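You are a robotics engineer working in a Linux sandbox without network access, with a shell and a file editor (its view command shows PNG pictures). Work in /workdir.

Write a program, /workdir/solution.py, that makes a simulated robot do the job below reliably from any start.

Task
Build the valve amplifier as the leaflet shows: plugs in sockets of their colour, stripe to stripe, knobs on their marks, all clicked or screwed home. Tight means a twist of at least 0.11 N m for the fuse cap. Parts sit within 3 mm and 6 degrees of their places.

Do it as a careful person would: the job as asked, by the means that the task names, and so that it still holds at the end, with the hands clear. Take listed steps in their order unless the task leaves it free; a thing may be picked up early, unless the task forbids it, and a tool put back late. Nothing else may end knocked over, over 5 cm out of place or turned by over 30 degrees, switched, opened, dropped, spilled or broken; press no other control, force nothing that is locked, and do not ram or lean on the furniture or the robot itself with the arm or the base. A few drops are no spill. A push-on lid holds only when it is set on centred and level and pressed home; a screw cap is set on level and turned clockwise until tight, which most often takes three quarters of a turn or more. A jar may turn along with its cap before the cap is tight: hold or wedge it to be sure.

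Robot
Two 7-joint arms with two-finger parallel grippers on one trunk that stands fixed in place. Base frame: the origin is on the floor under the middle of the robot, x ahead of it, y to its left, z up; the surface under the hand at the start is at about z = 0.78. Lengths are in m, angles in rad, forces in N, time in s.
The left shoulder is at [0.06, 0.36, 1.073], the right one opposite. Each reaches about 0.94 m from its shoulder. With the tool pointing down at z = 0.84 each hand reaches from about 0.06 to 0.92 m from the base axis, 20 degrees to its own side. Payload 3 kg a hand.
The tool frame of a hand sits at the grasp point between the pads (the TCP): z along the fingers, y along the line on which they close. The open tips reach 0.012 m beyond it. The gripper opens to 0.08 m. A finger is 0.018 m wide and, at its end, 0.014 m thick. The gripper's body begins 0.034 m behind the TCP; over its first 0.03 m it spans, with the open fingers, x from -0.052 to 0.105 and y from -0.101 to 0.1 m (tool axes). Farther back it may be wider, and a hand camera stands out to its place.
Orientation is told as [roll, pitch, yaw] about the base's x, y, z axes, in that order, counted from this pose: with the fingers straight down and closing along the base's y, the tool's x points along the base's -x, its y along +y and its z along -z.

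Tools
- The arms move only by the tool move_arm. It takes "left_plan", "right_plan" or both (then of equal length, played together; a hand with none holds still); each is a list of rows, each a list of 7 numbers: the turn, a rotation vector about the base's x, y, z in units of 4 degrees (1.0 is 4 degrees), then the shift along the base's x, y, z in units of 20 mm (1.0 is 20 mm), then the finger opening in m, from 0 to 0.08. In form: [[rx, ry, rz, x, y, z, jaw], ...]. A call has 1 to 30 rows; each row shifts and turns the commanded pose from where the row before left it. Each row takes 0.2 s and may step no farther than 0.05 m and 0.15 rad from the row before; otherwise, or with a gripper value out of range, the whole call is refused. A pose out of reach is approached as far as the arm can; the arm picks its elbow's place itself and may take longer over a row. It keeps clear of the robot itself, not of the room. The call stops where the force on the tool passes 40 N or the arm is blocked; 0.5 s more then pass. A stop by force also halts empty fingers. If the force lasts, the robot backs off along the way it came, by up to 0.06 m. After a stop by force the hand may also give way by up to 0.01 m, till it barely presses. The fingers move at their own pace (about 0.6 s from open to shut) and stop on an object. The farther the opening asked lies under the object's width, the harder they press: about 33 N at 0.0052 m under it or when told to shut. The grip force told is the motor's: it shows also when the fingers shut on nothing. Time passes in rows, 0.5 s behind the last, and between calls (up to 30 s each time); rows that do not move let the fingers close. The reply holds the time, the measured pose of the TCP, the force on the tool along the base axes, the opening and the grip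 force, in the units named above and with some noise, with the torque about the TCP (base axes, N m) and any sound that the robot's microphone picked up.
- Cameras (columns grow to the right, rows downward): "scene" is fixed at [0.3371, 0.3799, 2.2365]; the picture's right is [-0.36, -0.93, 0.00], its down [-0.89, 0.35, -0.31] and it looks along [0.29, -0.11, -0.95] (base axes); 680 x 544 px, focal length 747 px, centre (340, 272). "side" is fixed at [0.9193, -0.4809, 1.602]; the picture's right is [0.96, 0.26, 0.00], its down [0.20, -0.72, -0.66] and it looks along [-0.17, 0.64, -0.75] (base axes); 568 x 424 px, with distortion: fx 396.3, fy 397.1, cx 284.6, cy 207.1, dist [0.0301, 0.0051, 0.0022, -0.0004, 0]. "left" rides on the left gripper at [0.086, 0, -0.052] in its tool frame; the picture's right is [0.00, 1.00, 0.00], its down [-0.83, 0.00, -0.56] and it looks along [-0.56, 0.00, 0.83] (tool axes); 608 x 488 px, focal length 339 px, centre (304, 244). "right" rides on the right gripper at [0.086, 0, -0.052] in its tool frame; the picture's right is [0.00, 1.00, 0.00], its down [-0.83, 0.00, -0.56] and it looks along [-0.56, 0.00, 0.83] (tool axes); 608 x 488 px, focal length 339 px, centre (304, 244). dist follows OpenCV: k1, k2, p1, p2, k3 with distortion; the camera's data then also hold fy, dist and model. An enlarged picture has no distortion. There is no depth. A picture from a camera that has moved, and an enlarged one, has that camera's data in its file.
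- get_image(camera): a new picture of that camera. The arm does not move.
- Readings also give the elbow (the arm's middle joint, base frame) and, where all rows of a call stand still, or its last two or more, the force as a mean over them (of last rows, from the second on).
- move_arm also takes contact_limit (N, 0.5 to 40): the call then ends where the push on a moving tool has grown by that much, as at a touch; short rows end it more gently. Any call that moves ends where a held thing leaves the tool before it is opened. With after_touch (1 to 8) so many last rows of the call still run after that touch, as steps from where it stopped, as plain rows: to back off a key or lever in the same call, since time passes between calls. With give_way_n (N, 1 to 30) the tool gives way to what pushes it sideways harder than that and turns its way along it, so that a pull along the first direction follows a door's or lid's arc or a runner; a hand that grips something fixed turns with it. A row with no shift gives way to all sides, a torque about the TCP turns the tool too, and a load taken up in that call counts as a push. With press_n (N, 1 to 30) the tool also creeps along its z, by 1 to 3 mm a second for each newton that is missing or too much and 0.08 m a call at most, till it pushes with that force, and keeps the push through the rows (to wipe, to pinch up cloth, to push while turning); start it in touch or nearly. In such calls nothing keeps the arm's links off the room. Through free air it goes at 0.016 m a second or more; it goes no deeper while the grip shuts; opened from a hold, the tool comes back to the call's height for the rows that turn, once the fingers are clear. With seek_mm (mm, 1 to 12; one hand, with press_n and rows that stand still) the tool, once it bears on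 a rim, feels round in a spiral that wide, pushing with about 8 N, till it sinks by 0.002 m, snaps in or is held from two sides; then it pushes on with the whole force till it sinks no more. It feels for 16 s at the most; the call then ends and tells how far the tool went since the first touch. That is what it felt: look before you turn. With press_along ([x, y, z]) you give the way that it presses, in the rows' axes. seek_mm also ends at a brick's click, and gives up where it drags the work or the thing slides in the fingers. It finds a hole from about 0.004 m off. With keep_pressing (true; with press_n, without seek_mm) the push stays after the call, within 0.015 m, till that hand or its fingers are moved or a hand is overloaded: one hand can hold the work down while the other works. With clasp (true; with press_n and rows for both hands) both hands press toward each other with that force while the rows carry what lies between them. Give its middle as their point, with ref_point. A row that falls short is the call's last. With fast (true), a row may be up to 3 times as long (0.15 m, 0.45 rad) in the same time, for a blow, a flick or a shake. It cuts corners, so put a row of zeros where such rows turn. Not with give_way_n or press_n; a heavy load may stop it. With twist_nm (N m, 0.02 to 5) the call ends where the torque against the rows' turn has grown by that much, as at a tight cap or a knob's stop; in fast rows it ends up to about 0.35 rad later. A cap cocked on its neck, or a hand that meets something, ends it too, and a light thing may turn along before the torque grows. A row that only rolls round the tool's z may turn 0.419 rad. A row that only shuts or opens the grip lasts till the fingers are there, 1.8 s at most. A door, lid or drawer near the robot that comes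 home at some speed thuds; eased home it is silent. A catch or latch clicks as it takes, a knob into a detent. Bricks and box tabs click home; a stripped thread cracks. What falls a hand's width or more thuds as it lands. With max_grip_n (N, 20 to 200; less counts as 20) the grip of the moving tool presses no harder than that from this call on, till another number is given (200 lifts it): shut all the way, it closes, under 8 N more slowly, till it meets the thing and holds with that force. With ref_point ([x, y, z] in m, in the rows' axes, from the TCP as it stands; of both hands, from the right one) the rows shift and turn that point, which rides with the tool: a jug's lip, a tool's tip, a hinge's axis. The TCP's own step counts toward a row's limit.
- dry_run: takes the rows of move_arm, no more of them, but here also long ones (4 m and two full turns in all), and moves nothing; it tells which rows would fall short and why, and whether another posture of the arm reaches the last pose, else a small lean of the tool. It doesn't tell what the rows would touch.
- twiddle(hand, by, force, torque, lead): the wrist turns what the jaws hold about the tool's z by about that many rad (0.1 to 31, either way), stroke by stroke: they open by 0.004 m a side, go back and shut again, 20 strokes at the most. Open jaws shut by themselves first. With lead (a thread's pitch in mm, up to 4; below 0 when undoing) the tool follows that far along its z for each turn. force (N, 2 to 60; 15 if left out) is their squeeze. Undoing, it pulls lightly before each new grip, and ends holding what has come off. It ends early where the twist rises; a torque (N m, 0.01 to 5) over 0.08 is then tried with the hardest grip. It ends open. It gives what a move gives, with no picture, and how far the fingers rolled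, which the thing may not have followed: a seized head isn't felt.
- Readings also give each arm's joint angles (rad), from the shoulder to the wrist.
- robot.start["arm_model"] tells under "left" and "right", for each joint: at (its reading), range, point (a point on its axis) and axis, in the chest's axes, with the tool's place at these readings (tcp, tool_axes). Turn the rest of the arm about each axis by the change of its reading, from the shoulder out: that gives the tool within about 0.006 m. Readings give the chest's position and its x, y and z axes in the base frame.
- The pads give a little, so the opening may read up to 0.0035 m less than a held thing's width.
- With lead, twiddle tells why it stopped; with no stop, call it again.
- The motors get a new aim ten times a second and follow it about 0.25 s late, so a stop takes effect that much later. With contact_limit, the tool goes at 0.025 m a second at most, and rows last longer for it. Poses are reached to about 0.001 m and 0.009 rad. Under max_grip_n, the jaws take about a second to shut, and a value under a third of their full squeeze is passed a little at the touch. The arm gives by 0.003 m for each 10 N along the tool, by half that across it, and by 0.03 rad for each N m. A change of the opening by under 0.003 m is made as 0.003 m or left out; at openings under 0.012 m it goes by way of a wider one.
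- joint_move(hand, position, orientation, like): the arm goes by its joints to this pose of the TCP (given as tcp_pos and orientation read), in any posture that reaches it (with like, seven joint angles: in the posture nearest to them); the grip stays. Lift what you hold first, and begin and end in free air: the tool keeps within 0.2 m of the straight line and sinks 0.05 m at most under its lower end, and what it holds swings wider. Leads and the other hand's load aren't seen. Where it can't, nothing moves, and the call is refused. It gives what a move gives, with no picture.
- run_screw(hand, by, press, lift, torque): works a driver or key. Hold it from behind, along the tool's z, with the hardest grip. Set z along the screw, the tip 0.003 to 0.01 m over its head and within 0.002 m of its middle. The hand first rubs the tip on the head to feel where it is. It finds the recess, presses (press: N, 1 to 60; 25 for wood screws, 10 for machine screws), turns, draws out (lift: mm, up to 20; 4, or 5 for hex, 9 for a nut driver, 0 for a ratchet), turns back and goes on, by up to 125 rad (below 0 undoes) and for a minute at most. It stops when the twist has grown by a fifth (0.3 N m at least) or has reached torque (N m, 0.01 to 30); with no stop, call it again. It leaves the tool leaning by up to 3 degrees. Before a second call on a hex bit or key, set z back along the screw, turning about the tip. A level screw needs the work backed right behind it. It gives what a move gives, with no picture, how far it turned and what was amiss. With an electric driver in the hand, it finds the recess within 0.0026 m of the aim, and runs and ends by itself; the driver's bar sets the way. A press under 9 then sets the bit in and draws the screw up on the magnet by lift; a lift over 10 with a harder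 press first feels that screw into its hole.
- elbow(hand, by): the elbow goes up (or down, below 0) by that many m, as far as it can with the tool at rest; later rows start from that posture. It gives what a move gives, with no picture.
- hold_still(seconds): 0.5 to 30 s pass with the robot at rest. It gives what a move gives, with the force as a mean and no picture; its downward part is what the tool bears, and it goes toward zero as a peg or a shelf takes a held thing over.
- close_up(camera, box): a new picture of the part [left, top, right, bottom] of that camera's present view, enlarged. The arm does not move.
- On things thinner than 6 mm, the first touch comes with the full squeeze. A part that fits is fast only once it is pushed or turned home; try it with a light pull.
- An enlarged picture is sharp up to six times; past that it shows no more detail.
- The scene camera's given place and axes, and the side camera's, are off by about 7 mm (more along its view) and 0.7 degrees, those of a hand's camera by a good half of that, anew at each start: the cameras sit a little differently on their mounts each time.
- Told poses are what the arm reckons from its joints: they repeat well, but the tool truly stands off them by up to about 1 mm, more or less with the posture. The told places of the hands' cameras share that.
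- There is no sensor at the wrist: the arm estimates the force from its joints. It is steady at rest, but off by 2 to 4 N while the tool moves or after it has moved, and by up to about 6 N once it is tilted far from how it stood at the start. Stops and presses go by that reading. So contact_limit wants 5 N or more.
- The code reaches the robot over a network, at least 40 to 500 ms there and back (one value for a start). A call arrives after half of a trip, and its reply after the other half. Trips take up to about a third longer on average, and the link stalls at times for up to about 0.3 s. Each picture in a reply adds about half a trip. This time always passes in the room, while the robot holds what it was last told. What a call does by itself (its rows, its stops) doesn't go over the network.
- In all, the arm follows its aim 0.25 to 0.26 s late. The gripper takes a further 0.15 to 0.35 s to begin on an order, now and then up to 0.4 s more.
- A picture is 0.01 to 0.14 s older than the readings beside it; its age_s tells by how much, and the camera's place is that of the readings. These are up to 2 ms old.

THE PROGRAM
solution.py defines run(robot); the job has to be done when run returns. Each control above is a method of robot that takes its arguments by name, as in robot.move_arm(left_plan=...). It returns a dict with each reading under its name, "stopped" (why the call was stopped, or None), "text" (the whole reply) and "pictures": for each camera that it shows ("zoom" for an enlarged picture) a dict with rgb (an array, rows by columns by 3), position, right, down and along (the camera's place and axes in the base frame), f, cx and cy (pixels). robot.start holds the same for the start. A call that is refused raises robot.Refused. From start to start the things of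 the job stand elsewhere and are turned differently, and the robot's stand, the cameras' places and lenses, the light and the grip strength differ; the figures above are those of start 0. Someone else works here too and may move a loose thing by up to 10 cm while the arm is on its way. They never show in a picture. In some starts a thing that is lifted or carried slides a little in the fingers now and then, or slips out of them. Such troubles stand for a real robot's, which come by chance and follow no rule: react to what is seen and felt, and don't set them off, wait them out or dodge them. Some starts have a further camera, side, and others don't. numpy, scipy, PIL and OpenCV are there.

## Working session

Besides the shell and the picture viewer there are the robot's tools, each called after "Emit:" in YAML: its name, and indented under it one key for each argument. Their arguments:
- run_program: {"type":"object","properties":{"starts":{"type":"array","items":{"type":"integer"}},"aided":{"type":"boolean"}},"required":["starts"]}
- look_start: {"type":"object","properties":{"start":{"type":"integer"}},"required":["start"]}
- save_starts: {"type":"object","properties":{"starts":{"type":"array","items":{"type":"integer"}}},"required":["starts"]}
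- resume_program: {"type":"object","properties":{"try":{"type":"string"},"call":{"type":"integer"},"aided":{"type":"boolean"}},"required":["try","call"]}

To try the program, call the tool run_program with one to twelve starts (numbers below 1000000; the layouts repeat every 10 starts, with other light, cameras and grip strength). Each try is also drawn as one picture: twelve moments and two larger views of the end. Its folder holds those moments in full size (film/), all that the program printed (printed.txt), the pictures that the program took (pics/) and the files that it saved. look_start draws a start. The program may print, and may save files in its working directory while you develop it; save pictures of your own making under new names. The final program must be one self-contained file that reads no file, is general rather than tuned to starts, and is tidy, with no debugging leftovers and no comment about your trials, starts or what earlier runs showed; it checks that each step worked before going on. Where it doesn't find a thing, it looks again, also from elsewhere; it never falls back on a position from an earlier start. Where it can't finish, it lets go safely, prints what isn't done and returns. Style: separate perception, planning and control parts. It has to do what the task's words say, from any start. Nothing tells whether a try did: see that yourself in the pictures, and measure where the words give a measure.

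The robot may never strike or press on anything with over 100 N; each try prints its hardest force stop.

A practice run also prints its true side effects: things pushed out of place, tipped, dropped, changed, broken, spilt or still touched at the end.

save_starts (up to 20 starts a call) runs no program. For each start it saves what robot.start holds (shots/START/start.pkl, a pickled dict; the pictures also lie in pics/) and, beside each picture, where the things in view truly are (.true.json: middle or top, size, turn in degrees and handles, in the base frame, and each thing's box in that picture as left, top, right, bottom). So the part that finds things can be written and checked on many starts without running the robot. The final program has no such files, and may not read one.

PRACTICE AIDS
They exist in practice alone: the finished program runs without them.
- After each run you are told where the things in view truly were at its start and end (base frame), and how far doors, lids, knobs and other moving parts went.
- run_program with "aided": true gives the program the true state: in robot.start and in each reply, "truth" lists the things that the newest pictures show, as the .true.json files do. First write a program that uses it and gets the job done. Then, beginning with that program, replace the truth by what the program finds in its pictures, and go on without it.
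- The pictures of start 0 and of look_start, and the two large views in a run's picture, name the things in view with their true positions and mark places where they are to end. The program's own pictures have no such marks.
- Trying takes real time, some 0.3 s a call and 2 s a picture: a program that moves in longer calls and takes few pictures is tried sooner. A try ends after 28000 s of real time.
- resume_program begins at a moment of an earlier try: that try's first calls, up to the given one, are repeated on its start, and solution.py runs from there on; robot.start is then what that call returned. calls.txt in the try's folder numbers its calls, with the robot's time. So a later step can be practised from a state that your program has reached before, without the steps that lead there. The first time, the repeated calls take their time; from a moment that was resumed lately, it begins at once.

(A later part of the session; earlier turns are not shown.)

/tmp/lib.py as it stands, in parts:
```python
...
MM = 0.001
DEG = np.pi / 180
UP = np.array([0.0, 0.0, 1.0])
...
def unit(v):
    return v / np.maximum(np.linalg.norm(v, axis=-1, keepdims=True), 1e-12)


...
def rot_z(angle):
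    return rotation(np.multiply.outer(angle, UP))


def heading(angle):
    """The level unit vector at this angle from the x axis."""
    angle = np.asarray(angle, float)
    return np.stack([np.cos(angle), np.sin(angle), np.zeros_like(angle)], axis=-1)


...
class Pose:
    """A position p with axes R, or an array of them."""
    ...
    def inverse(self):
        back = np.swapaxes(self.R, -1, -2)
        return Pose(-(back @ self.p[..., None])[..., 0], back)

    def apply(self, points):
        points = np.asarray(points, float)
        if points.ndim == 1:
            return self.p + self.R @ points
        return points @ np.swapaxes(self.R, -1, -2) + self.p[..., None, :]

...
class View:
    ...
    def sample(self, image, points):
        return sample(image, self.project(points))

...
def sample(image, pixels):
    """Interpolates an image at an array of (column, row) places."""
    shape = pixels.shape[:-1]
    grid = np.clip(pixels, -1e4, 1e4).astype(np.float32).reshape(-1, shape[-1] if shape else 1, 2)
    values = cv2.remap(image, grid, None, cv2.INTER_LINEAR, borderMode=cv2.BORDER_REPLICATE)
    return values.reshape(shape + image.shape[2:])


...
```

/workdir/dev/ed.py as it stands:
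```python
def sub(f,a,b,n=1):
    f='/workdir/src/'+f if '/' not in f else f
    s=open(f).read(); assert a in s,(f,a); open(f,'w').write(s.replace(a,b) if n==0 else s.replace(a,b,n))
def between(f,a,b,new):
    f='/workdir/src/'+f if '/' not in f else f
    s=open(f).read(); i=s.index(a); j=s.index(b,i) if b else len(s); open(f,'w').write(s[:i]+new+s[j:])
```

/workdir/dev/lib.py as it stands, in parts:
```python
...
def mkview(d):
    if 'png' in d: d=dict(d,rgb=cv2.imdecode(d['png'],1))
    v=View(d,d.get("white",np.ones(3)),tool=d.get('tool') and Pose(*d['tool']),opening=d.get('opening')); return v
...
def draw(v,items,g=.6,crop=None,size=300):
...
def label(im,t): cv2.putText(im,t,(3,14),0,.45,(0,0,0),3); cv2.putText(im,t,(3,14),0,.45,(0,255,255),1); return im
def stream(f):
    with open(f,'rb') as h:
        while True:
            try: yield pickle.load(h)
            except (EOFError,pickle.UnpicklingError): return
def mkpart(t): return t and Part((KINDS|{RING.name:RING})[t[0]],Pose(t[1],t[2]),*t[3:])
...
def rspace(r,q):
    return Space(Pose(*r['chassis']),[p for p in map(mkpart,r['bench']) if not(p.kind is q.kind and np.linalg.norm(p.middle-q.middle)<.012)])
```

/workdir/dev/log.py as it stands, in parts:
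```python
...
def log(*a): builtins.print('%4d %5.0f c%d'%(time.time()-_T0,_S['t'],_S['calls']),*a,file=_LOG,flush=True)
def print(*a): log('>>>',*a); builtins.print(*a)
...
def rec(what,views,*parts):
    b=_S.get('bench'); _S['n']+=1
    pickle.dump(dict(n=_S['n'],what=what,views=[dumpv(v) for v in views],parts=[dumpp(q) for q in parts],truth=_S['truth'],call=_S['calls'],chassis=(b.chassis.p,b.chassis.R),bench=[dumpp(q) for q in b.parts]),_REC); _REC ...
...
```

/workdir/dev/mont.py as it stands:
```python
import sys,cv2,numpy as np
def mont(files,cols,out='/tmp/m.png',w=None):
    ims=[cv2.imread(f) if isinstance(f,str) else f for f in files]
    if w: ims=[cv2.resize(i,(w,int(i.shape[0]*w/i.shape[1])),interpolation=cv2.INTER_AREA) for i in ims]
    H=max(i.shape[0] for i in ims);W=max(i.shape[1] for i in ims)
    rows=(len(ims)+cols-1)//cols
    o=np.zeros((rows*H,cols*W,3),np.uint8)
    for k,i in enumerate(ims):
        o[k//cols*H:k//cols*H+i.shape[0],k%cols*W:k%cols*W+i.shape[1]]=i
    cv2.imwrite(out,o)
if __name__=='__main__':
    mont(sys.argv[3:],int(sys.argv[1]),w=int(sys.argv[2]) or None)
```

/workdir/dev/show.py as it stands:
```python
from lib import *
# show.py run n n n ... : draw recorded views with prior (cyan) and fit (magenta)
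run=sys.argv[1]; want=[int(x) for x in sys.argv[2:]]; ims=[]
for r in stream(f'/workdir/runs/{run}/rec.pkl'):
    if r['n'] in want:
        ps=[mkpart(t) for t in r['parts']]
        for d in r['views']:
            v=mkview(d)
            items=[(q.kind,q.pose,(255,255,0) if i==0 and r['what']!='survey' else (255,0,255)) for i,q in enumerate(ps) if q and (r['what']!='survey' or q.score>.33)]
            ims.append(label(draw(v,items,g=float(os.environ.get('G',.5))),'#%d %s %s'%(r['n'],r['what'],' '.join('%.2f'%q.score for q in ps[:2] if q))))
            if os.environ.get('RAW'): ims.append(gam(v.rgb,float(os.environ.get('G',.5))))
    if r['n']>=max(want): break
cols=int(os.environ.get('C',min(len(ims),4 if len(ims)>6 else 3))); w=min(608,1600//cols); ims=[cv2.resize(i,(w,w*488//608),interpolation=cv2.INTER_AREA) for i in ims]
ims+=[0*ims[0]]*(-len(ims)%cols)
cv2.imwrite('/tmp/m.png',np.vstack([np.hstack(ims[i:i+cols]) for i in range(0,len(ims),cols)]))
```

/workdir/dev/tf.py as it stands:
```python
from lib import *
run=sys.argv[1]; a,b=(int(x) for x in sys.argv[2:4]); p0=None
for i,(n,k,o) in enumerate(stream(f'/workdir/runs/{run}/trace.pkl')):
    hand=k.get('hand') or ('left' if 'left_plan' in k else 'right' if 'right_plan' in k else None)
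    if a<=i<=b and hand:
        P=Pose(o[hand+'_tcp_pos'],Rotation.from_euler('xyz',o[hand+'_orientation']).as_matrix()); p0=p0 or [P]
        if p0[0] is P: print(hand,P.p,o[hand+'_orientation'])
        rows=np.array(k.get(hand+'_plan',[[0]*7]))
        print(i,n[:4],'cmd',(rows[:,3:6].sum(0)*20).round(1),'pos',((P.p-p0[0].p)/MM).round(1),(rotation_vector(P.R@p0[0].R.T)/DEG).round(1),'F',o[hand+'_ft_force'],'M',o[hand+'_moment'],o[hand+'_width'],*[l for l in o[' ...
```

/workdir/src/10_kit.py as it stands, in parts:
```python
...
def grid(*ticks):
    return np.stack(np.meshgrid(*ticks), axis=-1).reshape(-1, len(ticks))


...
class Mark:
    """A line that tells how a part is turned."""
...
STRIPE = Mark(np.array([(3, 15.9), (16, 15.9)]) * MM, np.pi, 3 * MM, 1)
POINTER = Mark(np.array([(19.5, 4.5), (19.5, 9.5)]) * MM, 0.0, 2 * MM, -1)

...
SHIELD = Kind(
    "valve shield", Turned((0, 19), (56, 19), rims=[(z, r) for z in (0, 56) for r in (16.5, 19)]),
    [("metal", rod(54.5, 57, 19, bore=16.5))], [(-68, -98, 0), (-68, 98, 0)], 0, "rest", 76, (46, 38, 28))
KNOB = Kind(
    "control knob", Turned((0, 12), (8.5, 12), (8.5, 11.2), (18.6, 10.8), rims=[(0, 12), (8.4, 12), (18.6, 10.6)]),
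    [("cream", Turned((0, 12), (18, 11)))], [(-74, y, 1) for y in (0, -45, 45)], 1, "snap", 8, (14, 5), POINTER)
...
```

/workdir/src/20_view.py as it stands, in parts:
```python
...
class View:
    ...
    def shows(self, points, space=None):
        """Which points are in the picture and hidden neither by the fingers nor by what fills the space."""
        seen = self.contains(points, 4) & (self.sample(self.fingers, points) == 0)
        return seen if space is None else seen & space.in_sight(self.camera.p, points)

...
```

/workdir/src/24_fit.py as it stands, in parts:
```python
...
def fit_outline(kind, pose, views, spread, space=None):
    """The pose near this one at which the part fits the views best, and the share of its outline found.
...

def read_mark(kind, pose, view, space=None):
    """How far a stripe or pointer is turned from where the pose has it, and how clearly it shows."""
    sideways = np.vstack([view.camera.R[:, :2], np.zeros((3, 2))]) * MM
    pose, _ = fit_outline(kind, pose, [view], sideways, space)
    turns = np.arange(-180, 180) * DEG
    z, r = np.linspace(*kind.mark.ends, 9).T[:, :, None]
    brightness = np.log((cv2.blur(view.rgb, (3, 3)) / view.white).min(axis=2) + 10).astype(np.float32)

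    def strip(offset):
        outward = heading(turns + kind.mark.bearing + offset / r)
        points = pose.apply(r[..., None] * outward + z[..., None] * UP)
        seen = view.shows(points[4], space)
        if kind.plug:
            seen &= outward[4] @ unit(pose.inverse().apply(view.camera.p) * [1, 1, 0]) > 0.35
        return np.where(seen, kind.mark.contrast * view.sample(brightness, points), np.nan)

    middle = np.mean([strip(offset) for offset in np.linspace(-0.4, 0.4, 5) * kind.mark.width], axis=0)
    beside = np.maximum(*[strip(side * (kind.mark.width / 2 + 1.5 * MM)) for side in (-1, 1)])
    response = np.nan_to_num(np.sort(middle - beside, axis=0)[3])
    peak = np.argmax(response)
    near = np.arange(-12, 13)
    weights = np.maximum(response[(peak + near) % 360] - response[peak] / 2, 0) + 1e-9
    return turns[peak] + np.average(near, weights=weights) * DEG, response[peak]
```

```bash
cd /workdir/dev && cat > stuck.py <<'E'
from lib import *
for f in sorted(glob.glob(f'/workdir/runs/{sys.argv[1]}/trace.pkl')):
    last=None; n_open=0
    for i,(n,k,o) in enumerate(stream(f)):
        hand=('left' if 'left_plan' in k else 'right' if 'right_plan' in k else None)
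        if hand and last and o[hand+'_width']>last[hand+'_width']+.003 and last[hand+'_grasp_force']>10:
            d=np.array(o[hand+'_tcp_pos'])-last[hand+'_tcp_pos']; n_open+=1
            if np.linalg.norm(d)>.0015 or np.linalg.norm(o[hand+'_ft_force'])>5.5: print(f.split('/')[-2],i,hand,(d/MM).round(1),o[hand+'_ft_force'],last[hand+'_ft_force'],last[hand+'_width'],o[hand+'_width'],k[hand+'_plan'][-1][6])
        if 'left_width' in o: last=o
    print(f.split('/')[-2],n_open)
E
python stuck.py '01*'; ls ../runs | tr '\n' ' '; G=.5 RAW=1 C=4 python show.py 018_start0 7 8
```

```text
016_start0 1
017_start0 0
018_start0 105 left [-0.8 -8.   0. ] [-0.3, -10.8, -0.9] [-2.6, 0.4, 0.3] 0.0538 0.073 0.07500000000000001
018_start0 35
018_start1 7
018_start6 32
018_start9 930 left [ 0.7  1.3 -0.3] [-1.8, -0.7, 0.1] [-1.8, -3.9, 1.5] 0.0212 0.0294 0.029
018_start9 33
002_start0 003_start0 004_start0 005_start0 006_start2 007_start2 008_start0 009_start1 009_start10 009_start14 009_start17 009_start2 009_start3 009_start4 009_start5 009_start6 009_start7 009_start8 009_start9 010_start9 011_start9 012_start9 013_start9 014_start0 014_start1 014_start6 015_start0 016_start0 017_start0 018_start0 018_start1 018_start6 018_start9 
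```

View /tmp/m.png

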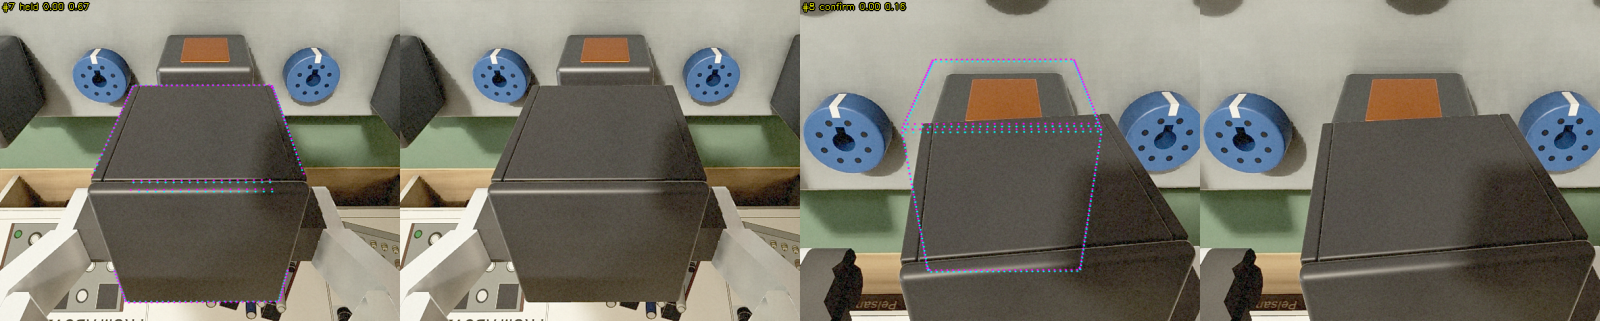

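```bash
cd /workdir/dev && cat marks.py t_mark.py ed.py t_plan.py; ls -la /tmp/*.pkl; python an.py '018_start*' 1 1 | cut -c1-170
```

```text
from lib import *
# collect mark samples: (tag, view, part(with true yaw), space-less)
out=[]
for f in sorted(glob.glob('/workdir/runs/%s/rec.pkl'%sys.argv[1])):
  for r in stream(f):
    if r['what']=='survey' or not r['parts'][1]: continue
    q=mkpart(r['parts'][1])
    if not q.kind.mark or not q.standing: continue
    T=[t for t in r['truth'] or [] if t['name']==q.kind.name and np.linalg.norm(q.middle-t['centre'])<.012]
    if not T: continue
    out.append(dict(r,tag=f.split('/')[-2].replace('_start','s')+'#%d'%r['n'],true=T[0]))
pickle.dump(out,open('/tmp/marks.pkl','wb')); print(len(out))
from lib import *
ims=[];E={}
for r in pickle.load(open('/tmp/marks.pkl','rb')):
    q=mkpart(r['parts'][1]); 
    if sys.argv[1] not in q.kind.name+(' plug' if q.kind.plug else ''): continue
    sp=None if r['what']=='held' else rspace(r,q)
    tp=q.pose@Pose(R=rot_z((r['true']['yaw']+90)*DEG-q.pose.yaw))
    for d in r['views']:
        v=mkview(d); t,c=read_mark(q.kind,tp,v,sp)[:2]; side=wrap(bearing(tp.inverse().apply(v.camera.p))-q.kind.mark.bearing)/DEG
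        if c>CLEAR_MARK: E.setdefault((q.kind.name,r['what']),[]).append(t/DEG)
        if c>CLEAR_MARK and abs(t)>float(sys.argv[2])*DEG or len(sys.argv)>3 and c<=CLEAR_MARK and abs(side)<40:
            ims.append(label(draw(v,[(q.kind,tp)],crop=(tp.apply([0,0,.012]),.026),size=228),'%s e%.0f c%.1f a%.0f'%(r['tag'][1:],t/DEG,c,side)))
for k,e in E.items(): e=np.array(e); print(k,len(e),'med %.1f'%np.median(abs(e)),np.sort(abs(e))[-6:].round(1))
print(len(ims)); ims=ims[:28]
if ims:
  ims+=[0*ims[0]]*(-len(ims)%7); cv2.imwrite('/tmp/m.png',np.vstack([np.hstack(ims[i:i+7]) for i in range(0,len(ims),7)]))
def sub(f,a,b,n=1):
    f='/workdir/src/'+f if '/' not in f else f
    s=open(f).read(); assert a in s,(f,a); open(f,'w').write(s.replace(a,b) if n==0 else s.replace(a,b,n))
def between(f,a,b,new):
    f='/workdir/src/'+f if '/' not in f else f
    s=open(f).read(); i=s.index(a); j=s.index(b,i) if b else len(s); open(f,'w').write(s[:i]+new+s[j:])
from lib import *
KINDS[RING.name]=RING
B=pickle.load(open('/workdir/dev/benches.pkl','rb'))
s=pickle.load(open('/workdir/shots/0/start.pkl','rb')); reaches={h:Reach(s['arm_model'][h],s['chest position']) for h in HANDS}
def mkbench(st):
    ch,parts=B[st]; b=Bench(Pose(*ch)); b.parts=[Part(KINDS[n],Pose(p,R),sc,marked=True) for n,p,R,sc in parts]; return b
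def desc(m): return '%s%s%s(%d/%d,%.1f)'%(m.part.kind.name[:3],m.hand[0].upper(),'>ring' if m.ring else '>mat' if m.seat is None else m.seat,180-(m.part.pose@m.grip).lean/DEG+.5,180-(m.goal@m.grip).lean/DEG+.5,m.cost)
def sim(b,verbose=True):
    P=Planner(b,reaches); o=[]; t=time.time(); ok=True
    for kind in LEAFLET:
        for i in range(16):
            if not b.free_seats(kind): break
            m=P.next_move(kind)
            if m is None: o.append('FAIL '+kind.name+str([q.middle.round(3) for q in b.loose(kind)])); ok=False; break
            o.append(desc(m))
            if kind is FUSE_CAP and m.seat is not None: o.append('stroke %.0f'%(P.stroke(m.hand,b.space(m.part),kind,m.goal@m.grip)[1]/DEG))
            b.swap(m.part,replace(m.part,pose=m.goal,seat=m.seat))
        else: o.append('LOOP'); ok=False
    if verbose: print('%.0fs'%(time.time()-t),*o,flush=True)
    return ok,o
if __name__=='__main__':
    for st in [int(a) for a in sys.argv[1:]] or STARTS[:10]:
        print(st,end=' '); sim(mkbench(st))
-rw-r--r-- 1 agent agent 50197720 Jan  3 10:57 /tmp/marks.pkl
-rw-r--r-- 1 agent agent   717699 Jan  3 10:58 /tmp/rims.pkl
##### 018_start0 2821 2342 c1142 end moves 36
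c107 SEATED #8 False d0.9/-0.1 s0.16 transformer cover
c219 ! move_arm stopped in row 6 (left hand): the held thing left the tool; the commanded pose is now the measured one
c219 >>> Setback: the left arm was stopped on its way.
c280 confirm #34 False d0.6/-125.3 s0.59 M capacitor can ERR [-0. -0.5 -2.1] lean 0/0 yaw 126.3
c280 >>> Setback: the capacitor can seems to have moved.
c308 SEATED #39 False d0.3/135.0 s0.58 M capacitor can ERR [-0.5 -0.4 -0.6] lean 0/0 yaw -0.9
c473 confirm #67 False d0.6/0.0 s0.31 power valve ERR [-0.3 -0.4 -1.9] lean 90/91
c473 >>> Setback: the power valve seems to have moved.
c528 SEATED #76 True d0.5/-0.0 s0.37 power valve ERR [-1.6 -0.4 0.4] lean 0/0 yaw -2.9
c608 confirm #90 False d0.5/0.0 s0.40 power valve ERR [-0.2 -0.3 -2.2] lean 92/90
c608 >>> Setback: the power valve seems to have moved.
c621 confirm #93 False d0.5/0.0 s0.40 power valve ERR [-0.1 -0.3 -2.1] lean 92/90
c621 >>> Setback: the power valve seems to have moved.
c635 confirm #96 False d0.5/0.0 s0.39 power valve ERR [-0.1 -0.2 -2.2] lean 92/90
c635 >>> Setback: the power valve seems to have moved.
c703 SEATED #107 True d0.4/0.0 s0.45 driver valve ERR [-1.3 -0.5 0.4] lean 0/1 yaw -2.9
c910 SEATED #140 False d0.5/5.1 s0.52 M control knob ERR [-0.5 -0.5 -0.1] lean 0/0 yaw -5.9
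c915 examine #141 2 OK from s0.00 control knob [0.661 0.235 0.841] s0.55 M ERR [0.9 0.3 -2.8] lean 0/0 yaw 0.2
c915 >>> Setback: the control knob does not sit right.
c922 ! move_arm heard: pop
c1142 >>> Not done: power valve.
##### 018_start1  471 463 c248 end moves 8
c248 ! move_arm left hand out of reach, approached as far as the arm can: row 8 (row 8: the arm is stretched; short by 0.008 m and 0.07 rad)
c248 REFUSED move_arm row 1 steps farther than a row can; nothing moved
##### 018_start6 2538 2125 c1081 end moves 33
c402 examine #57 3 REJECT from s0.00 power valve [0.599 0.476 0.839] s0.28 M ERR [3.4 6.4 -3.1] lean 0/0 yaw -5.6
c402 >>> Setback: a power valve is not where it was.
c453 surveyed: missing ['power valve'] rings 9
c499 SEATED #68 False d1.4/-7.2 s0.36 M power valve ERR [-0.6 1.3 0.8] lean 0/1 yaw 1.1
c560 SEATED #78 True d1.2/-0.0 s0.39 power valve ERR [-0.6 1.3 0.8] lean 0/0 yaw 5.1
c560 >>> Setback: a power valve has not been found.
c653 SEATED #88 True d0.4/-0.0 s0.35 power valve ERR [-0.3 2.3 0.8] lean 0/1 yaw -4.9
c878 SEATED #125 True d0.3/4.9 s0.49 M control knob ERR [0.5 1.2 0.3] lean 0/0 yaw -2.9
c1081 >>> The amplifier is built.
##### 018_start9 2597 2200 c1075 end moves 34
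c358 SEATED #52 True d0.2/-0.0 s0.45 power valve ERR [-1. -0.8 1.5] lean 0/1 yaw 5.0
c469 SEATED #70 True d0.2/0.0 s0.43 power valve ERR [-0.9 -0.8 0.5] lean 0/1 yaw -3.0
c500 ! move_arm stopped in row 5 (left hand): the held thing left the tool; the commanded pose is now the measured one
c500 >>> Setback: the left arm was stopped on its way.
c727 SEATED #107 True d0.4/0.0 s0.48 valve shield ERR [0.1 0.2 0.5] lean 0/180
c787 push False h4.7 [3.5 -0.6 -0.3]
c803 SEATED #116 False d0.5/-11.5 s0.65 M control knob
c808 examine #117 2 OK from s0.00 control knob [0.66 0.29 0.843] s0.67 M
c808 >>> Setback: the control knob does not sit right.
c815 ! move_arm heard: pop
c830 plan 9s control knob [0.657 -0.013 0.796] left -> 1 tilt 10/10 cost 1.6 grip [-1. 1. 20.]
c830 >>> Setback: the right arm finds no way.
c892 SEATED #126 True d0.6/-2.2 s0.61 M control knob ERR [0. -0.8 1. ] lean 0/0 yaw 3.0
c932 SEATED #132 True d0.8/4.5 s0.54 M control knob ERR [0.1 -0.8 1. ] lean 0/0 yaw -5.0
c1075 >>> The amplifier is built.
```

```bash
cd /workdir/dev && time python t_mark.py plug 2.5
```

```text
('capacitor can', 'examine') 13 med 0.3 [0.3 0.3 0.5 0.6 0.8 1.1]
('capacitor can', 'confirm') 4 med 0.9 [  0.4   0.8   1.  133.9]
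('rectifier valve', 'examine') 6 med 0.4 [0.2 0.2 0.3 0.4 1.1 1.6]
('power valve', 'examine') 16 med 0.8 [1.4 1.7 1.8 4.1 5.6 9.5]
('power valve', 'held') 7 med 4.2 [ 0.9  1.3  4.2  6.3 48.3 79.9]
('driver valve', 'examine') 6 med 0.3 [0.  0.2 0.2 0.3 0.6 0.7]
('capacitor can', 'held') 1 med 0.1 [0.1]
('power valve', 'confirm') 6 med 1.5 [0.4 0.8 1.5 1.5 1.9 2.3]
('rectifier valve', 'confirm') 2 med 0.2 [0.1 0.4]
('rectifier valve', 'held') 1 med 0.2 [0.2]
8
real	0m18.423s
user	0m26.687s
sys	0m0.608s
```

View /tmp/m.png

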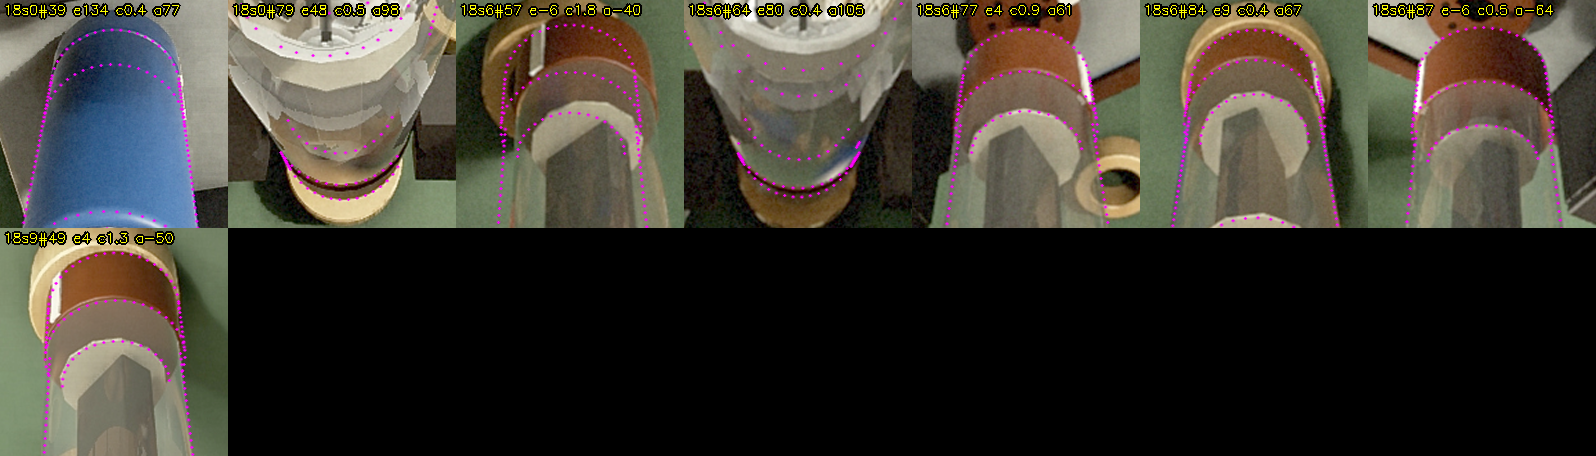

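```bash
cd /workdir/dev && grep -n "control knob.*-> [012]" -A7 ../runs/018_start{0,6,9}/log.txt | grep -E "push|SEATED|held|plan" | sed 's/.*log.txt.//; s/  */ /g' | cut -c1-150 | head -60;  python tf.py 018_start0 898 909 | cut -c1-170; python tf.py 018_start9 776 802 | cut -c1-170
```

```text
313:1603 1497 c812 plan 2s control knob [ 0.656 -0.113 0.797] left -> 0 tilt 0/0 cost 0.2 grip [ 0. 0. 17.]
315:1611 1507 c816 plan 2s control knob [ 0.584 -0.08 0.797] left -> 0 tilt 1/0 cost 0.3 grip [ 0. 0. 17.]
317:1617 1514 c820 plan 2s control knob [ 0.657 -0.113 0.794] left -> 0 tilt 0/0 cost 0.3 grip [ 0. 0. 17.]
321-1631 1533 c828 held #129 s0.72/0.00 d [0.7 0.6 0.3] [ 0.1 -0.2 1.5] M ERR [ 0.2 0.5 -1.9] lean 0/0 yaw 1.5 prior ERR [-0.4 -0. -2.2] lean 0/0 yaw 
324-1644 1543 c836 push True h-2.5 [-4. 2.7 17.7]
326:1651 1548 c840 plan 0s control knob [ 0.658 -0.017 0.797] right -> 1 tilt 4/5 cost 0.3 grip [-0. -0. 17.]
328:1664 1566 c848 plan 2s control knob [ 0.583 -0.08 0.794] left -> 1 tilt 0/0 cost 0.3 grip [ 0. 0. 20.]
332-1683 1593 c857 held #133 s0.63/0.00 d [0.3 1.3 0.1] [ 0.2 -0. 3.2] M prior 
335-1702 1606 c867 push True h-3.5 [-7.3 5.9 24.5]
343:1740 1644 c885 plan 3s control knob [ 0.684 -0.096 0.796] left -> 2 tilt 10/10 cost 1.2 grip [-1. -1. 20.]
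345:1754 1662 c890 plan 3s control knob [ 0.685 -0.096 0.794] left -> 2 tilt 10/10 cost 1.2 grip [-1. -1. 20.]
349-1768 1680 c898 held #139 s0.72/0.00 d [0.6 0.3 0.9] [-0.5 0.7 0.5] M ERR [-0.7 0. -1.4] lean 1/0 yaw 0.8 prior ERR [-1.4 -0.4 -2.3] lean 0/0 yaw 0
352-1787 1692 c906 push True h-2.5 [-7.4 5.1 21.8]
356:1804 1703 c915 plan 2s control knob [0.661 0.235 0.841] right -> 2 tilt 20/20 cost 2.5 grip [-2. -1. 20.]
361-1824 1725 c923 held #143 s0.62/0.63 d [-0.4 -0.2 1.6] [0. 0. 3.6] M ERR [ 0.5 0.3 -2.2] lean 0/0 yaw 1.9 prior ERR [ 0.9 0.5 -3.7] lean 0/0 yaw -1
274:1427 1292 c791 plan 20s control knob [ 0.822 -0.341 0.797] right -> 0 tilt 45/45 cost 3.0 grip [-6. 0. 20.]
276-1458 1320 c795 plan 15s control knob [ 0.658 -0.211 0.797] right -> mat tilt 2/0 cost 3.0 grip [ 0. 0. 17.]
278-1485 1340 c799 plan 15s control knob [ 0.658 -0.149 0.797] right -> mat tilt 2/0 cost 3.1 grip [ 0. 0. 17.]
280-1511 1359 c803 plan 15s control knob [ 0.657 -0.147 0.795] right -> mat tilt 0/0 cost 3.1 grip [ 0. 0. 17.]
286:1551 1395 c817 plan 14s control knob [0.575 0.066 0.796] right -> 0 tilt 45/45 cost 2.5 grip [-6. 0. 20.]
288:1575 1416 c823 plan 13s control knob [0.574 0.067 0.796] right -> 0 tilt 45/45 cost 2.5 grip [-6. 0. 20.]
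292-1591 1441 c830 held #118 s0.61/0.65 d [-0.5 0.1 -0.2] [-0. 0.3 0.7] M ERR [ 0.4 0.4 -2.5] lean 0/0 yaw 0.9 prior ERR [ 0.9 0.3 -2.3] lean 0/0 yaw 
295-1604 1450 c838 push True h-3.5 [-3.5 -5.1 21.1]
297:1611 1454 c842 plan 1s control knob [ 0.823 -0.34 0.796] right -> 1 tilt 10/10 cost 1.0 grip [-1. 1. 20.]
301-1623 1470 c849 held #121 s0.57/0.59 d [-0. -0. 1.1] [ 0.1 0.3 -0.6] M prior 
304-1630 1478 c852 push True h-1.8 [ 0.1 -0.8 -2.4]
306:1640 1483 c856 plan 3s control knob [ 0.657 -0.21 0.795] left -> 2 tilt 25/25 cost 1.5 grip [-2. -2. 19.]
310-1657 1511 c866 held #124 s0.52/0.57 d [-0.4 -0.3 -0.9] [-0.6 0.8 -1.9] M ERR [-0. 0.3 -2.6] lean 1/0 yaw -2.1 prior ERR [ 0.3 0.5 -1.7] lean 0/0 y
313-1671 1522 c874 push True h-2.7 [-5.2 2.7 17.5]
270:1425 1263 c727 plan 27s control knob [0.703 0.063 0.797] right -> 0 tilt 50/50 cost 3.2 grip [-6. 0. 19.]
272:1468 1300 c733 plan 23s control knob [ 0.557 -0.004 0.797] right -> 0 tilt 49/50 cost 3.8 grip [-6. 0. 19.]
274-1506 1329 c737 plan 21s control knob [ 0.658 -0.013 0.798] left -> mat tilt 1/0 cost 3.8 grip [ 0. 0. 17.]
276-1545 1365 c743 plan 19s control knob [ 0.557 -0.003 0.795] right -> mat tilt 0/0 cost 4.1 grip [ 0. 0. 17.]
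282:1593 1410 c758 plan 20s control knob [0.574 0.109 0.796] right -> 0 tilt 50/50 cost 3.4 grip [-6. 0. 19.]
284:1626 1436 c763 plan 18s control knob [0.574 0.108 0.796] right -> 0 tilt 45/45 cost 3.5 grip [-8. 0. 22.]
288-1644 1466 c771 held #115 s0.59/0.00 d [-0.7 -0.1 -0.5] [-0.2 1.3 -9.1] M prior 
290-1677 1484 c787 push False h4.7 [ 3.5 -0.6 -0.3]
296:1732 1505 c808 plan 15s control knob [0.66 0.29 0.843] right -> 0 tilt 70/70 cost 6.0 grip [-10. -2. 18.]
301-1753 1534 c816 held #119 s0.68/0.00 d [-0.2 0. -0.8] [-0.1 1. -2.9] M prior 
306:1790 1552 c830 plan 9s control knob [ 0.657 -0.013 0.796] left -> 1 tilt 10/10 cost 1.6 grip [-1. 1. 20.]
310:1844 1603 c864 plan 10s control knob [0.702 0.063 0.798] left -> 1 tilt 10/10 cost 1.5 grip [-1. 1. 20.]
312:1865 1619 c868 plan 9s control knob [ 0.657 -0.013 0.798] left -> 1 tilt 10/10 cost 2.0 grip [-1. 1. 20.]
314:1884 1634 c872 plan 9s control knob [ 0.656 -0.013 0.796] left -> 1 tilt 10/10 cost 1.8 grip [-1. 1. 20.]
318-1902 1655 c880 held #125 s0.65/0.66 d [ 0.4 -0.3 0.8] [-0.1 -0.3 -2.2] M ERR [ 1.5 -1. -0.5] lean 0/0 yaw -0.3 prior ERR [ 1.1 -0.7 -1.3] lean 0/0
321-1922 1666 c888 push True h-1.8 [-3.6 1.1 19.2]
329:1975 1709 c907 plan 4s control knob [0.644 0.053 0.797] left -> 2 tilt 10/10 cost 1.5 grip [-1. -1. 20.]
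331:1991 1725 c912 plan 4s control knob [0.645 0.052 0.796] left -> 2 tilt 10/10 cost 1.7 grip [-1. -1. 20.]
335-2007 1744 c920 held #131 s0.69/0.00 d [0.3 0.2 1.4] [-0.5 0.7 0.8] M ERR [ 0.4 -0.2 0.1] lean 1/0 yaw 0.1 prior ERR [-0. -0.4 -1.3] lean 0/0 yaw -
338-2028 1756 c928 push True h-2.1 [-7.9 2.2 22.2]
left [0.6579 0.2345 0.8715] [0.0, -0.187, 0.51]
899 move cmd [ -0.9  -0.5 -66.6] pos [0. 0. 0.] [0. 0. 0.] F [-1.3, 0.9, 0.4] M [0.08, -0.29, 0.18] 0.0218
900 move cmd [-0.  -0.5 -7.1] pos [-0.8 -0.9 -6.7] [0.1 0.1 0.5] F [-1.1, 1.0, 0.1] M [0.0, -0.12, 0.13] 0.0218
901 move cmd [  0.4   0.2 -23.2] pos [  0.3  -0.8 -19. ] [0.1 0.1 0.5] F [-1.7, 2.0, 0.8] M [-0.08, -0.23, 0.0] 0.0215
902 move cmd [ 0.   0.  -2.5] pos [ -0.1  -0.7 -19.2] [0.  0.  0.5] F [-2.2, 2.7, 6.3] M [-0.11, -0.17, 0.01] 0.0215
903 move cmd [ 0.   0.  -2.5] pos [  0.3  -0.8 -19.3] [-0.1 -0.1  0.4] F [-1.2, 2.8, 9.0] M [-0.13, -0.17, 0.03] 0.0215
904 move cmd [ 0.   0.  -2.5] pos [  0.4  -0.7 -19.4] [ 0.  -0.2  0.6] F [-2.8, 3.3, 13.0] M [-0.1, -0.14, 0.03] 0.0215
905 move cmd [ 0.   0.  -2.5] pos [  0.5  -0.7 -19.6] [-0.  -0.3  0.5] F [-5.0, 4.0, 18.2] M [-0.12, -0.18, 0.02] 0.0215
906 move cmd [ 0.   0.  -2.5] pos [  0.3  -0.3 -20.7] [ 0.1 -0.4  0.4] F [-7.4, 5.1, 21.8] M [-0.09, -0.14, -0.05] 0.0215 heard: snap
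907 move cmd [ 0.3  1.1 10.8] pos [  0.2  -0.3 -20.7] [-0.  -0.5  0.4] F [1.2, -0.2, -0.3] M [-0.17, -0.17, -0.01] 0.0213
908 move cmd [0. 0. 0.] pos [ -0.1   0.9 -20.8] [-0.  -0.5  0.4] F [-1.7, 2.5, -0.1] M [-0.16, -0.27, 0.13] 0.0293
909 move cmd [ 0.   0.  87.3] pos [-0.1  0.3 66.3] [-0.  -0.5  0.4] F [-1.3, 1.2, -0.5] M [0.01, -0.11, -0.08] 0.0293
right [0.6547 0.2883 0.8616] [0.0, 0.815, -2.986]
776 move cmd [ 0.   0.  -2.5] pos [0. 0. 0.] [0. 0. 0.] F [-1.6, -2.5, 5.8] M [0.16, 0.0, -0.13] 0.0212
777 move cmd [ 0.   0.  -2.5] pos [0.  0.2 0. ] [ 0.1  0.4 -0.1] F [-0.5, -1.3, 7.9] M [0.12, 0.0, -0.25] 0.0212
778 move cmd [ 0.   0.  -2.5] pos [-0.3  0.7 -0.1] [ 0.1  0.2 -0.2] F [2.2, 1.7, 11.8] M [-0.03, -0.01, -0.11] 0.0212
779 move cmd [ 0.   0.  -2.5] pos [-0.3  0.6 -0.2] [ 0.2  0.1 -0.1] F [0.5, -1.5, 14.6] M [0.06, 0.04, -0.08] 0.0212
780 move cmd [ 0.   0.  -2.5] pos [-0.4  0.6 -0.2] [ 0.2  0.  -0.2] F [-0.4, -2.8, 17.6] M [0.02, 0.03, -0.09] 0.0212
781 move cmd [ 0.   0.  -2.5] pos [-0.2  0.7 -0.3] [ 0.2 -0.2 -0.2] F [1.2, -3.4, 21.3] M [-0.33, -0.33, -0.5] 0.0212
782 move cmd [ 0.   0.  -2.5] pos [ 0.5  0.7 -1.6] [-0.3 -0.7 -0.6] F [-0.2, -5.1, 22.4] M [-0.43, 0.17, -0.48] 0.0212
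783 move cmd [ 0.   0.  -2.5] pos [ 0.8  0.8 -1.8] [-0.6 -0.8 -0.8] F [0.0, -4.7, 26.1] M [-0.58, 0.1, -0.58] 0.0212
784 move cmd [ 0.   0.  -2.5] pos [ 0.8  0.8 -2. ] [-0.6 -1.  -0.7] F [1.8, -3.2, 28.9] M [-0.64, 0.07, -0.56] 0.0212
785 move cmd [ 0.   0.  -2.5] pos [ 1.1  0.8 -2.3] [-0.7 -1.  -0.8] F [1.8, -3.4, 31.7] M [-0.78, 0.07, -0.61] 0.0212
786 move cmd [ 2.1  0.3 22.7] pos [ 1.1  0.7 -2.4] [-0.7 -1.2 -0.8] F [1.0, -0.5, 1.9] M [0.02, 0.25, -0.39] 0.0212
787 move cmd [0.  0.  3.5] pos [0.9 0.4 0.3] [-0.6 -1.2 -0.7] F [3.5, -0.6, -0.3] M [0.25, 0.19, -0.11] 0.0212
788 move cmd [ 0.   0.  -2.5] pos [ 1.2  0.5 -1.4] [-0.6 -1.2 -0.7] F [3.0, -1.2, 0.7] M [0.21, 0.17, 0.03] 0.0212
789 move cmd [ 0.   0.  -2.5] pos [ 0.8  0.2 -2.9] [-0.8 -1.3 -0.9] F [0.4, 0.4, 1.4] M [-0.06, 0.21, -0.36] 0.0212
790 move cmd [ 0.   0.  -2.5] pos [ 0.3  0.6 -4.6] [-0.9 -1.4 -1.2] F [-2.2, -0.6, 8.1] M [0.55, -0.1, 0.15] 0.0214
791 move cmd [ 0.   0.  -2.5] pos [ 0.1  0.9 -4.9] [-0.9 -1.5 -1. ] F [-3.8, -1.0, 10.5] M [0.2, 0.1, -0.22] 0.0212
792 move cmd [ 0.   0.  -2.5] pos [-0.1  0.9 -5.2] [-0.8 -1.6 -1. ] F [-6.2, -7.2, 15.5] M [-0.25, 0.18, -0.4] 0.0212
793 move cmd [ 0.   0.  -2.5] pos [-1.2  0.9 -8.5] [-0.8 -1.6 -1. ] F [-8.9, -6.0, 12.6] M [-0.08, 0.19, -0.31] 0.0212
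794 move cmd [ 0.   0.  -2.5] pos [-1.1  0.8 -8.7] [-0.5 -1.6 -0.7] F [-9.2, -6.4, 14.9] M [-0.23, -0.01, -0.49] 0.0212
795 move cmd [ 0.   0.  -2.5] pos [-1.   0.7 -9.9] [-0.5 -1.6 -0.7] F [-9.0, -6.7, 16.0] M [0.02, 0.18, -0.26] 0.0212
796 move cmd [ 0.   0.  -2.5] pos [ -0.9   0.7 -10. ] [-0.4 -1.7 -0.7] F [-11.3, -10.2, 21.2] M [-0.02, 0.23, -0.3] 0.0212
797 move cmd [ 0.   0.  -2.5] pos [ -0.9   0.7 -10.1] [-0.4 -1.7 -0.7] F [-11.2, -9.4, 23.2] M [-0.04, 0.28, -0.29] 0.0212
798 move cmd [ 0.   0.  -2.5] pos [ -0.8   0.8 -10.4] [-0.5 -1.8 -0.8] F [-11.8, -12.0, 26.5] M [-0.08, 0.28, -0.22] 0.0212
799 move cmd [ 0.   0.  -2.5] pos [ -1.    0.6 -11.5] [-0.5 -1.9 -0.8] F [-14.4, -14.4, 30.8] M [-0.36, 0.28, -0.33] 0.0212 heard: snap
800 move cmd [-2.1 -0.2 17.3] pos [ -0.9   0.6 -11.5] [-0.7 -1.9 -0.7] F [0.8, 1.8, 4.5] M [0.02, 0.36, -0.07] 0.0212
801 move cmd [0. 0. 0.] pos [ -0.7  -0.3 -11.7] [-0.7 -1.9 -0.6] F [1.0, -0.8, 1.2] M [0.04, 0.22, -0.12] 0.0294
802 move cmd [ 0.   0.  58.6] pos [-0.1 -0.2 46.2] [-0.7 -1.8 -0.6] F [1.9, 0.5, 0.7] M [0.24, 0.13, -0.26] 0.0294
```

```bash
cd /workdir/dev && cat > /tmp/e.py <<'E'
import sys; sys.path.insert(0,'/workdir/dev')
from ed import *
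sub('10_kit.py','POINTER = Mark(np.array([(19.5, 4.5), (19.5, 9.5)]) * MM, 0.0, 2 * MM, -1)','POINTER = Mark(np.array([(19, 4.5), (19, 9.5)]) * MM, 0.0, 2 * MM, -1)')
between('24_fit.py','def read_mark(',None,'''def read_mark(kind, pose, view, space=None):
    """How far a stripe or pointer is turned from where the pose has it, and how clearly it shows."""
    sideways = np.vstack([view.camera.R[:, :2], np.zeros((3, 2))]) * MM
    pose, _ = fit_outline(kind, pose, [view], sideways, space)
    turns = np.arange(-180, 180) * DEG
    z, r = np.linspace(*kind.mark.ends, 9).T[:, :, None]
    brightness = kind.mark.contrast * np.log((cv2.blur(view.rgb, (3, 3)) / view.white).min(axis=2) + 10).astype(np.float32)

    def strip(offset):
        outward = heading(turns + kind.mark.bearing + offset / r)
        points = pose.apply(r[..., None] * outward + z[..., None] * UP)
        seen = view.shows(points[4], space)
        if kind.plug:
            seen &= outward[4] @ unit(pose.inverse().apply(view.camera.p) * [1, 1, 0]) > 0.35
        return np.where(seen, view.sample(brightness, points), np.nan)

    middle = np.mean([strip(offset) for offset in np.linspace(-0.4, 0.4, 5) * kind.mark.width], axis=0)
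    beside = np.maximum(*[strip(side * (kind.mark.width / 2 + 1.5 * MM)) for side in (-1, 1)])
    response = np.nan_to_num(np.sort(middle - beside, axis=0)[3])
    peak = np.argmax(response)
    near = np.arange(-12, 13)
    weights = np.maximum(response[(peak + near) % 360] - response[peak] / 2, 0) + 1e-9
    turn = turns[peak] + np.average(near, weights=weights) * DEG
    if kind.mark is POINTER:
        turn += pointer_skew(pose @ Pose(R=rot_z(turn)), view, brightness)
    return turn, response[peak]


def pointer_skew(pose, view, darkness):
    """The angle of a pointer's edges to the x axis of the pose. It does not depend on where the knob's middle is."""
    step = 0.05 * MM
    along, across = np.arange(4 * MM, 9.6 * MM, 4 * step), np.arange(-2.5 * MM, 2.5 * MM, step)
    points = grid(across, along, POINTER.ends[:1, 0])[:, [1, 0, 2]]
    patch = view.sample(darkness, pose.apply(points)).reshape(len(along), -1)
    slopes = ndimage.gaussian_filter1d(np.exp(-patch), 2.5, axis=1, order=1)
    near, far = np.triu_indices(len(along), len(along) // 2)
    skews = []
    for side in (-1, 1):
        weights = np.maximum(side * slopes - 0.5 * np.max(side * slopes, axis=1, keepdims=True), 1e-9)
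        edge = weights @ across / weights.sum(axis=1)
        skews.extend((edge[far] - edge[near]) / (along[far] - along[near]))
    return np.arctan(np.median(skews))


''')
E
python /tmp/e.py; cat > t_knob.py <<'E'
from lib import *
import lib
ps=pointer_skew; last=[0]
def f(*a): last[0]=ps(*a); return last[0]
lib.pointer_skew=f
for fn in sorted(glob.glob('/workdir/runs/%s/rec.pkl'%sys.argv[1])):
  for r in stream(fn):
    if r['what']=='survey' or not r['parts'][1]: continue
    q=mkpart(r['parts'][1])
    if q.kind is not KNOB: continue
    T=[t for t in r['truth'] or [] if t['name']==q.kind.name and np.linalg.norm(q.middle-t['centre'])<.012]
    if not T: continue
    sp=None if r['what']=='held' else rspace(r,q)
    tp=q.pose@Pose(R=rot_z((T[0]['yaw']+90)*DEG-q.pose.yaw)); o=[]
    for d in r['views']:
        v=mkview(d); t,c=read_mark(q.kind,tp,v,sp); o.append('%.1f>%.1f(c%.1f)'%((t-last[0])/DEG,t/DEG,c))
    print(fn[-9],r['n'],r['what'][:4],*o,end=' | ')
E
python t_knob.py '018*'
```

```text
0 126 exam 2.2>-0.1(c1.5) -4.5>0.2(c1.2) | 0 128 conf 3.8>0.1(c1.8) | 0 129 held 4.6>-0.2(c1.9) | 0 130 conf 0.8>0.4(c1.9) | 0 131 exam -3.1>-0.2(c1.8) 0.2>-0.2(c1.9) | 0 135 conf -3.4>-0.2(c1.9) | 0 136 held -5.6>0.4(c1.5) | 0 137 exam -1.2>-0.2(c1.5) 0.1>-0.1(c1.1) | 0 138 conf 4.7>-0.3(c1.9) | 0 139 held 6.0>1.4(c1.6) | 0 140 conf 0.8>0.1(c1.9) | 0 141 exam 2.7>0.3(c1.8) -2.6>0.3(c1.4) | 0 142 conf 2.5>0.4(c1.6) | 0 143 held 12.3>1.9(c1.9) | 0 144 conf 1.1>0.2(c1.7) | 6 112 exam 3.6>-0.0(c2.0) -2.9>-0.0(c1.9) | 6 113 exam 2.3>0.2(c1.8) 2.6>0.0(c1.9) | 6 114 conf 2.3>0.0(c1.7) | 6 115 held 3.7>0.1(c1.7) | 6 116 exam -0.0>0.5(c1.8) 5.5>0.6(c2.0) | 6 117 conf 0.7>0.2(c1.5) | 6 118 held 1.0>0.3(c1.5) | 6 119 conf 0.6>0.4(c1.6) | 6 123 conf -1.9>0.0(c1.8) | 6 124 held -3.4>0.1(c1.2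) | 6 125 conf 0.2>-0.3(c1.5) | 9 108 exam -1.6>-0.1(c1.7) -3.5>-0.1(c1.6) | 9 110 exam 2.4>-0.0(c1.6) -4.9>-0.1(c1.2) | 9 122 exam 4.0>-0.1(c1.4) -2.3>-0.2(c1.9) | 9 123 exam 0.2>-0.0(c1.4) -2.4>-0.0(c1.1) | 9 124 conf -4.7>-0.0(c1.2) | 9 125 held -5.0>-0.2(c1.7) | 9 126 conf -0.6>-0.4(c1.8) | 9 127 conf -8.8>-0.1(c1.9) | 9 128 held -2.7>-0.4(c1.0) | 9 129 exam -2.2>-0.2(c1.5) 2.7>-0.3(c1.6) | 9 130 conf 2.9>-0.3(c1.7) | 9 131 held 6.8>0.4(c1.6) | 9 132 conf 1.2>0.4(c1.9) | 
```

```bash
cd /workdir/dev && sed -i 's/(19, 4.5), (19, 9.5)/(20, 4.5), (20, 9.5)/' ../src/10_kit.py && python t_knob.py '018_start0' && cat > shields.py <<'E'
from lib import *
ims=[]
for fn in sorted(glob.glob('/workdir/runs/%s/rec.pkl'%sys.argv[1])):
  for r in stream(fn):
    if r['what']=='survey' or not r['parts'][1]: continue
    q=mkpart(r['parts'][1])
    if q.kind is not SHIELD or r['what'] not in sys.argv[2]: continue
    T=[t for t in r['truth'] or [] if t['name']==q.kind.name and np.linalg.norm(q.middle-t['centre'])<.012]
    for d in r['views']:
        v=mkview(d); ims.append(label(draw(v,[],g=.8,crop=(q.pose.apply([0,0,.056]),.024) if q.standing else (q.middle,.042),size=310),'%s #%d %s tilt %s'%(fn[-9],r['n'],r['what'],T and T[0]['tilt'])))
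print(len(ims)); ims=ims[:20]; ims+=[0*ims[0]]*(-len(ims)%5); cv2.imwrite('/tmp/m.png',np.vstack([np.hstack(ims[i:i+5]) for i in range(0,len(ims),5)]))
E
python shields.py 018_start9 examine,confirm
```

```text
0 126 exam 2.6>-0.1(c1.5) 3.2>0.2(c1.2) | 0 128 conf -0.4>0.1(c1.8) | 0 129 held -3.0>-0.2(c1.9) | 0 130 conf -2.5>0.3(c1.8) | 0 131 exam 0.3>-0.1(c1.8) 0.6>-0.3(c1.9) | 0 135 conf 1.4>-0.2(c1.9) | 0 136 held 6.5>0.4(c1.5) | 0 137 exam 2.1>-0.2(c1.5) 1.2>-0.1(c1.1) | 0 138 conf -1.8>-0.1(c1.9) | 0 139 held -2.8>1.3(c1.7) | 0 140 conf -1.2>0.3(c1.9) | 0 141 exam -0.4>0.2(c1.8) -1.1>0.3(c1.4) | 0 142 conf -1.1>0.2(c1.7) | 0 143 held -5.8>-0.0(c2.0) | 0 144 conf -1.4>0.2(c1.7) | 15
```

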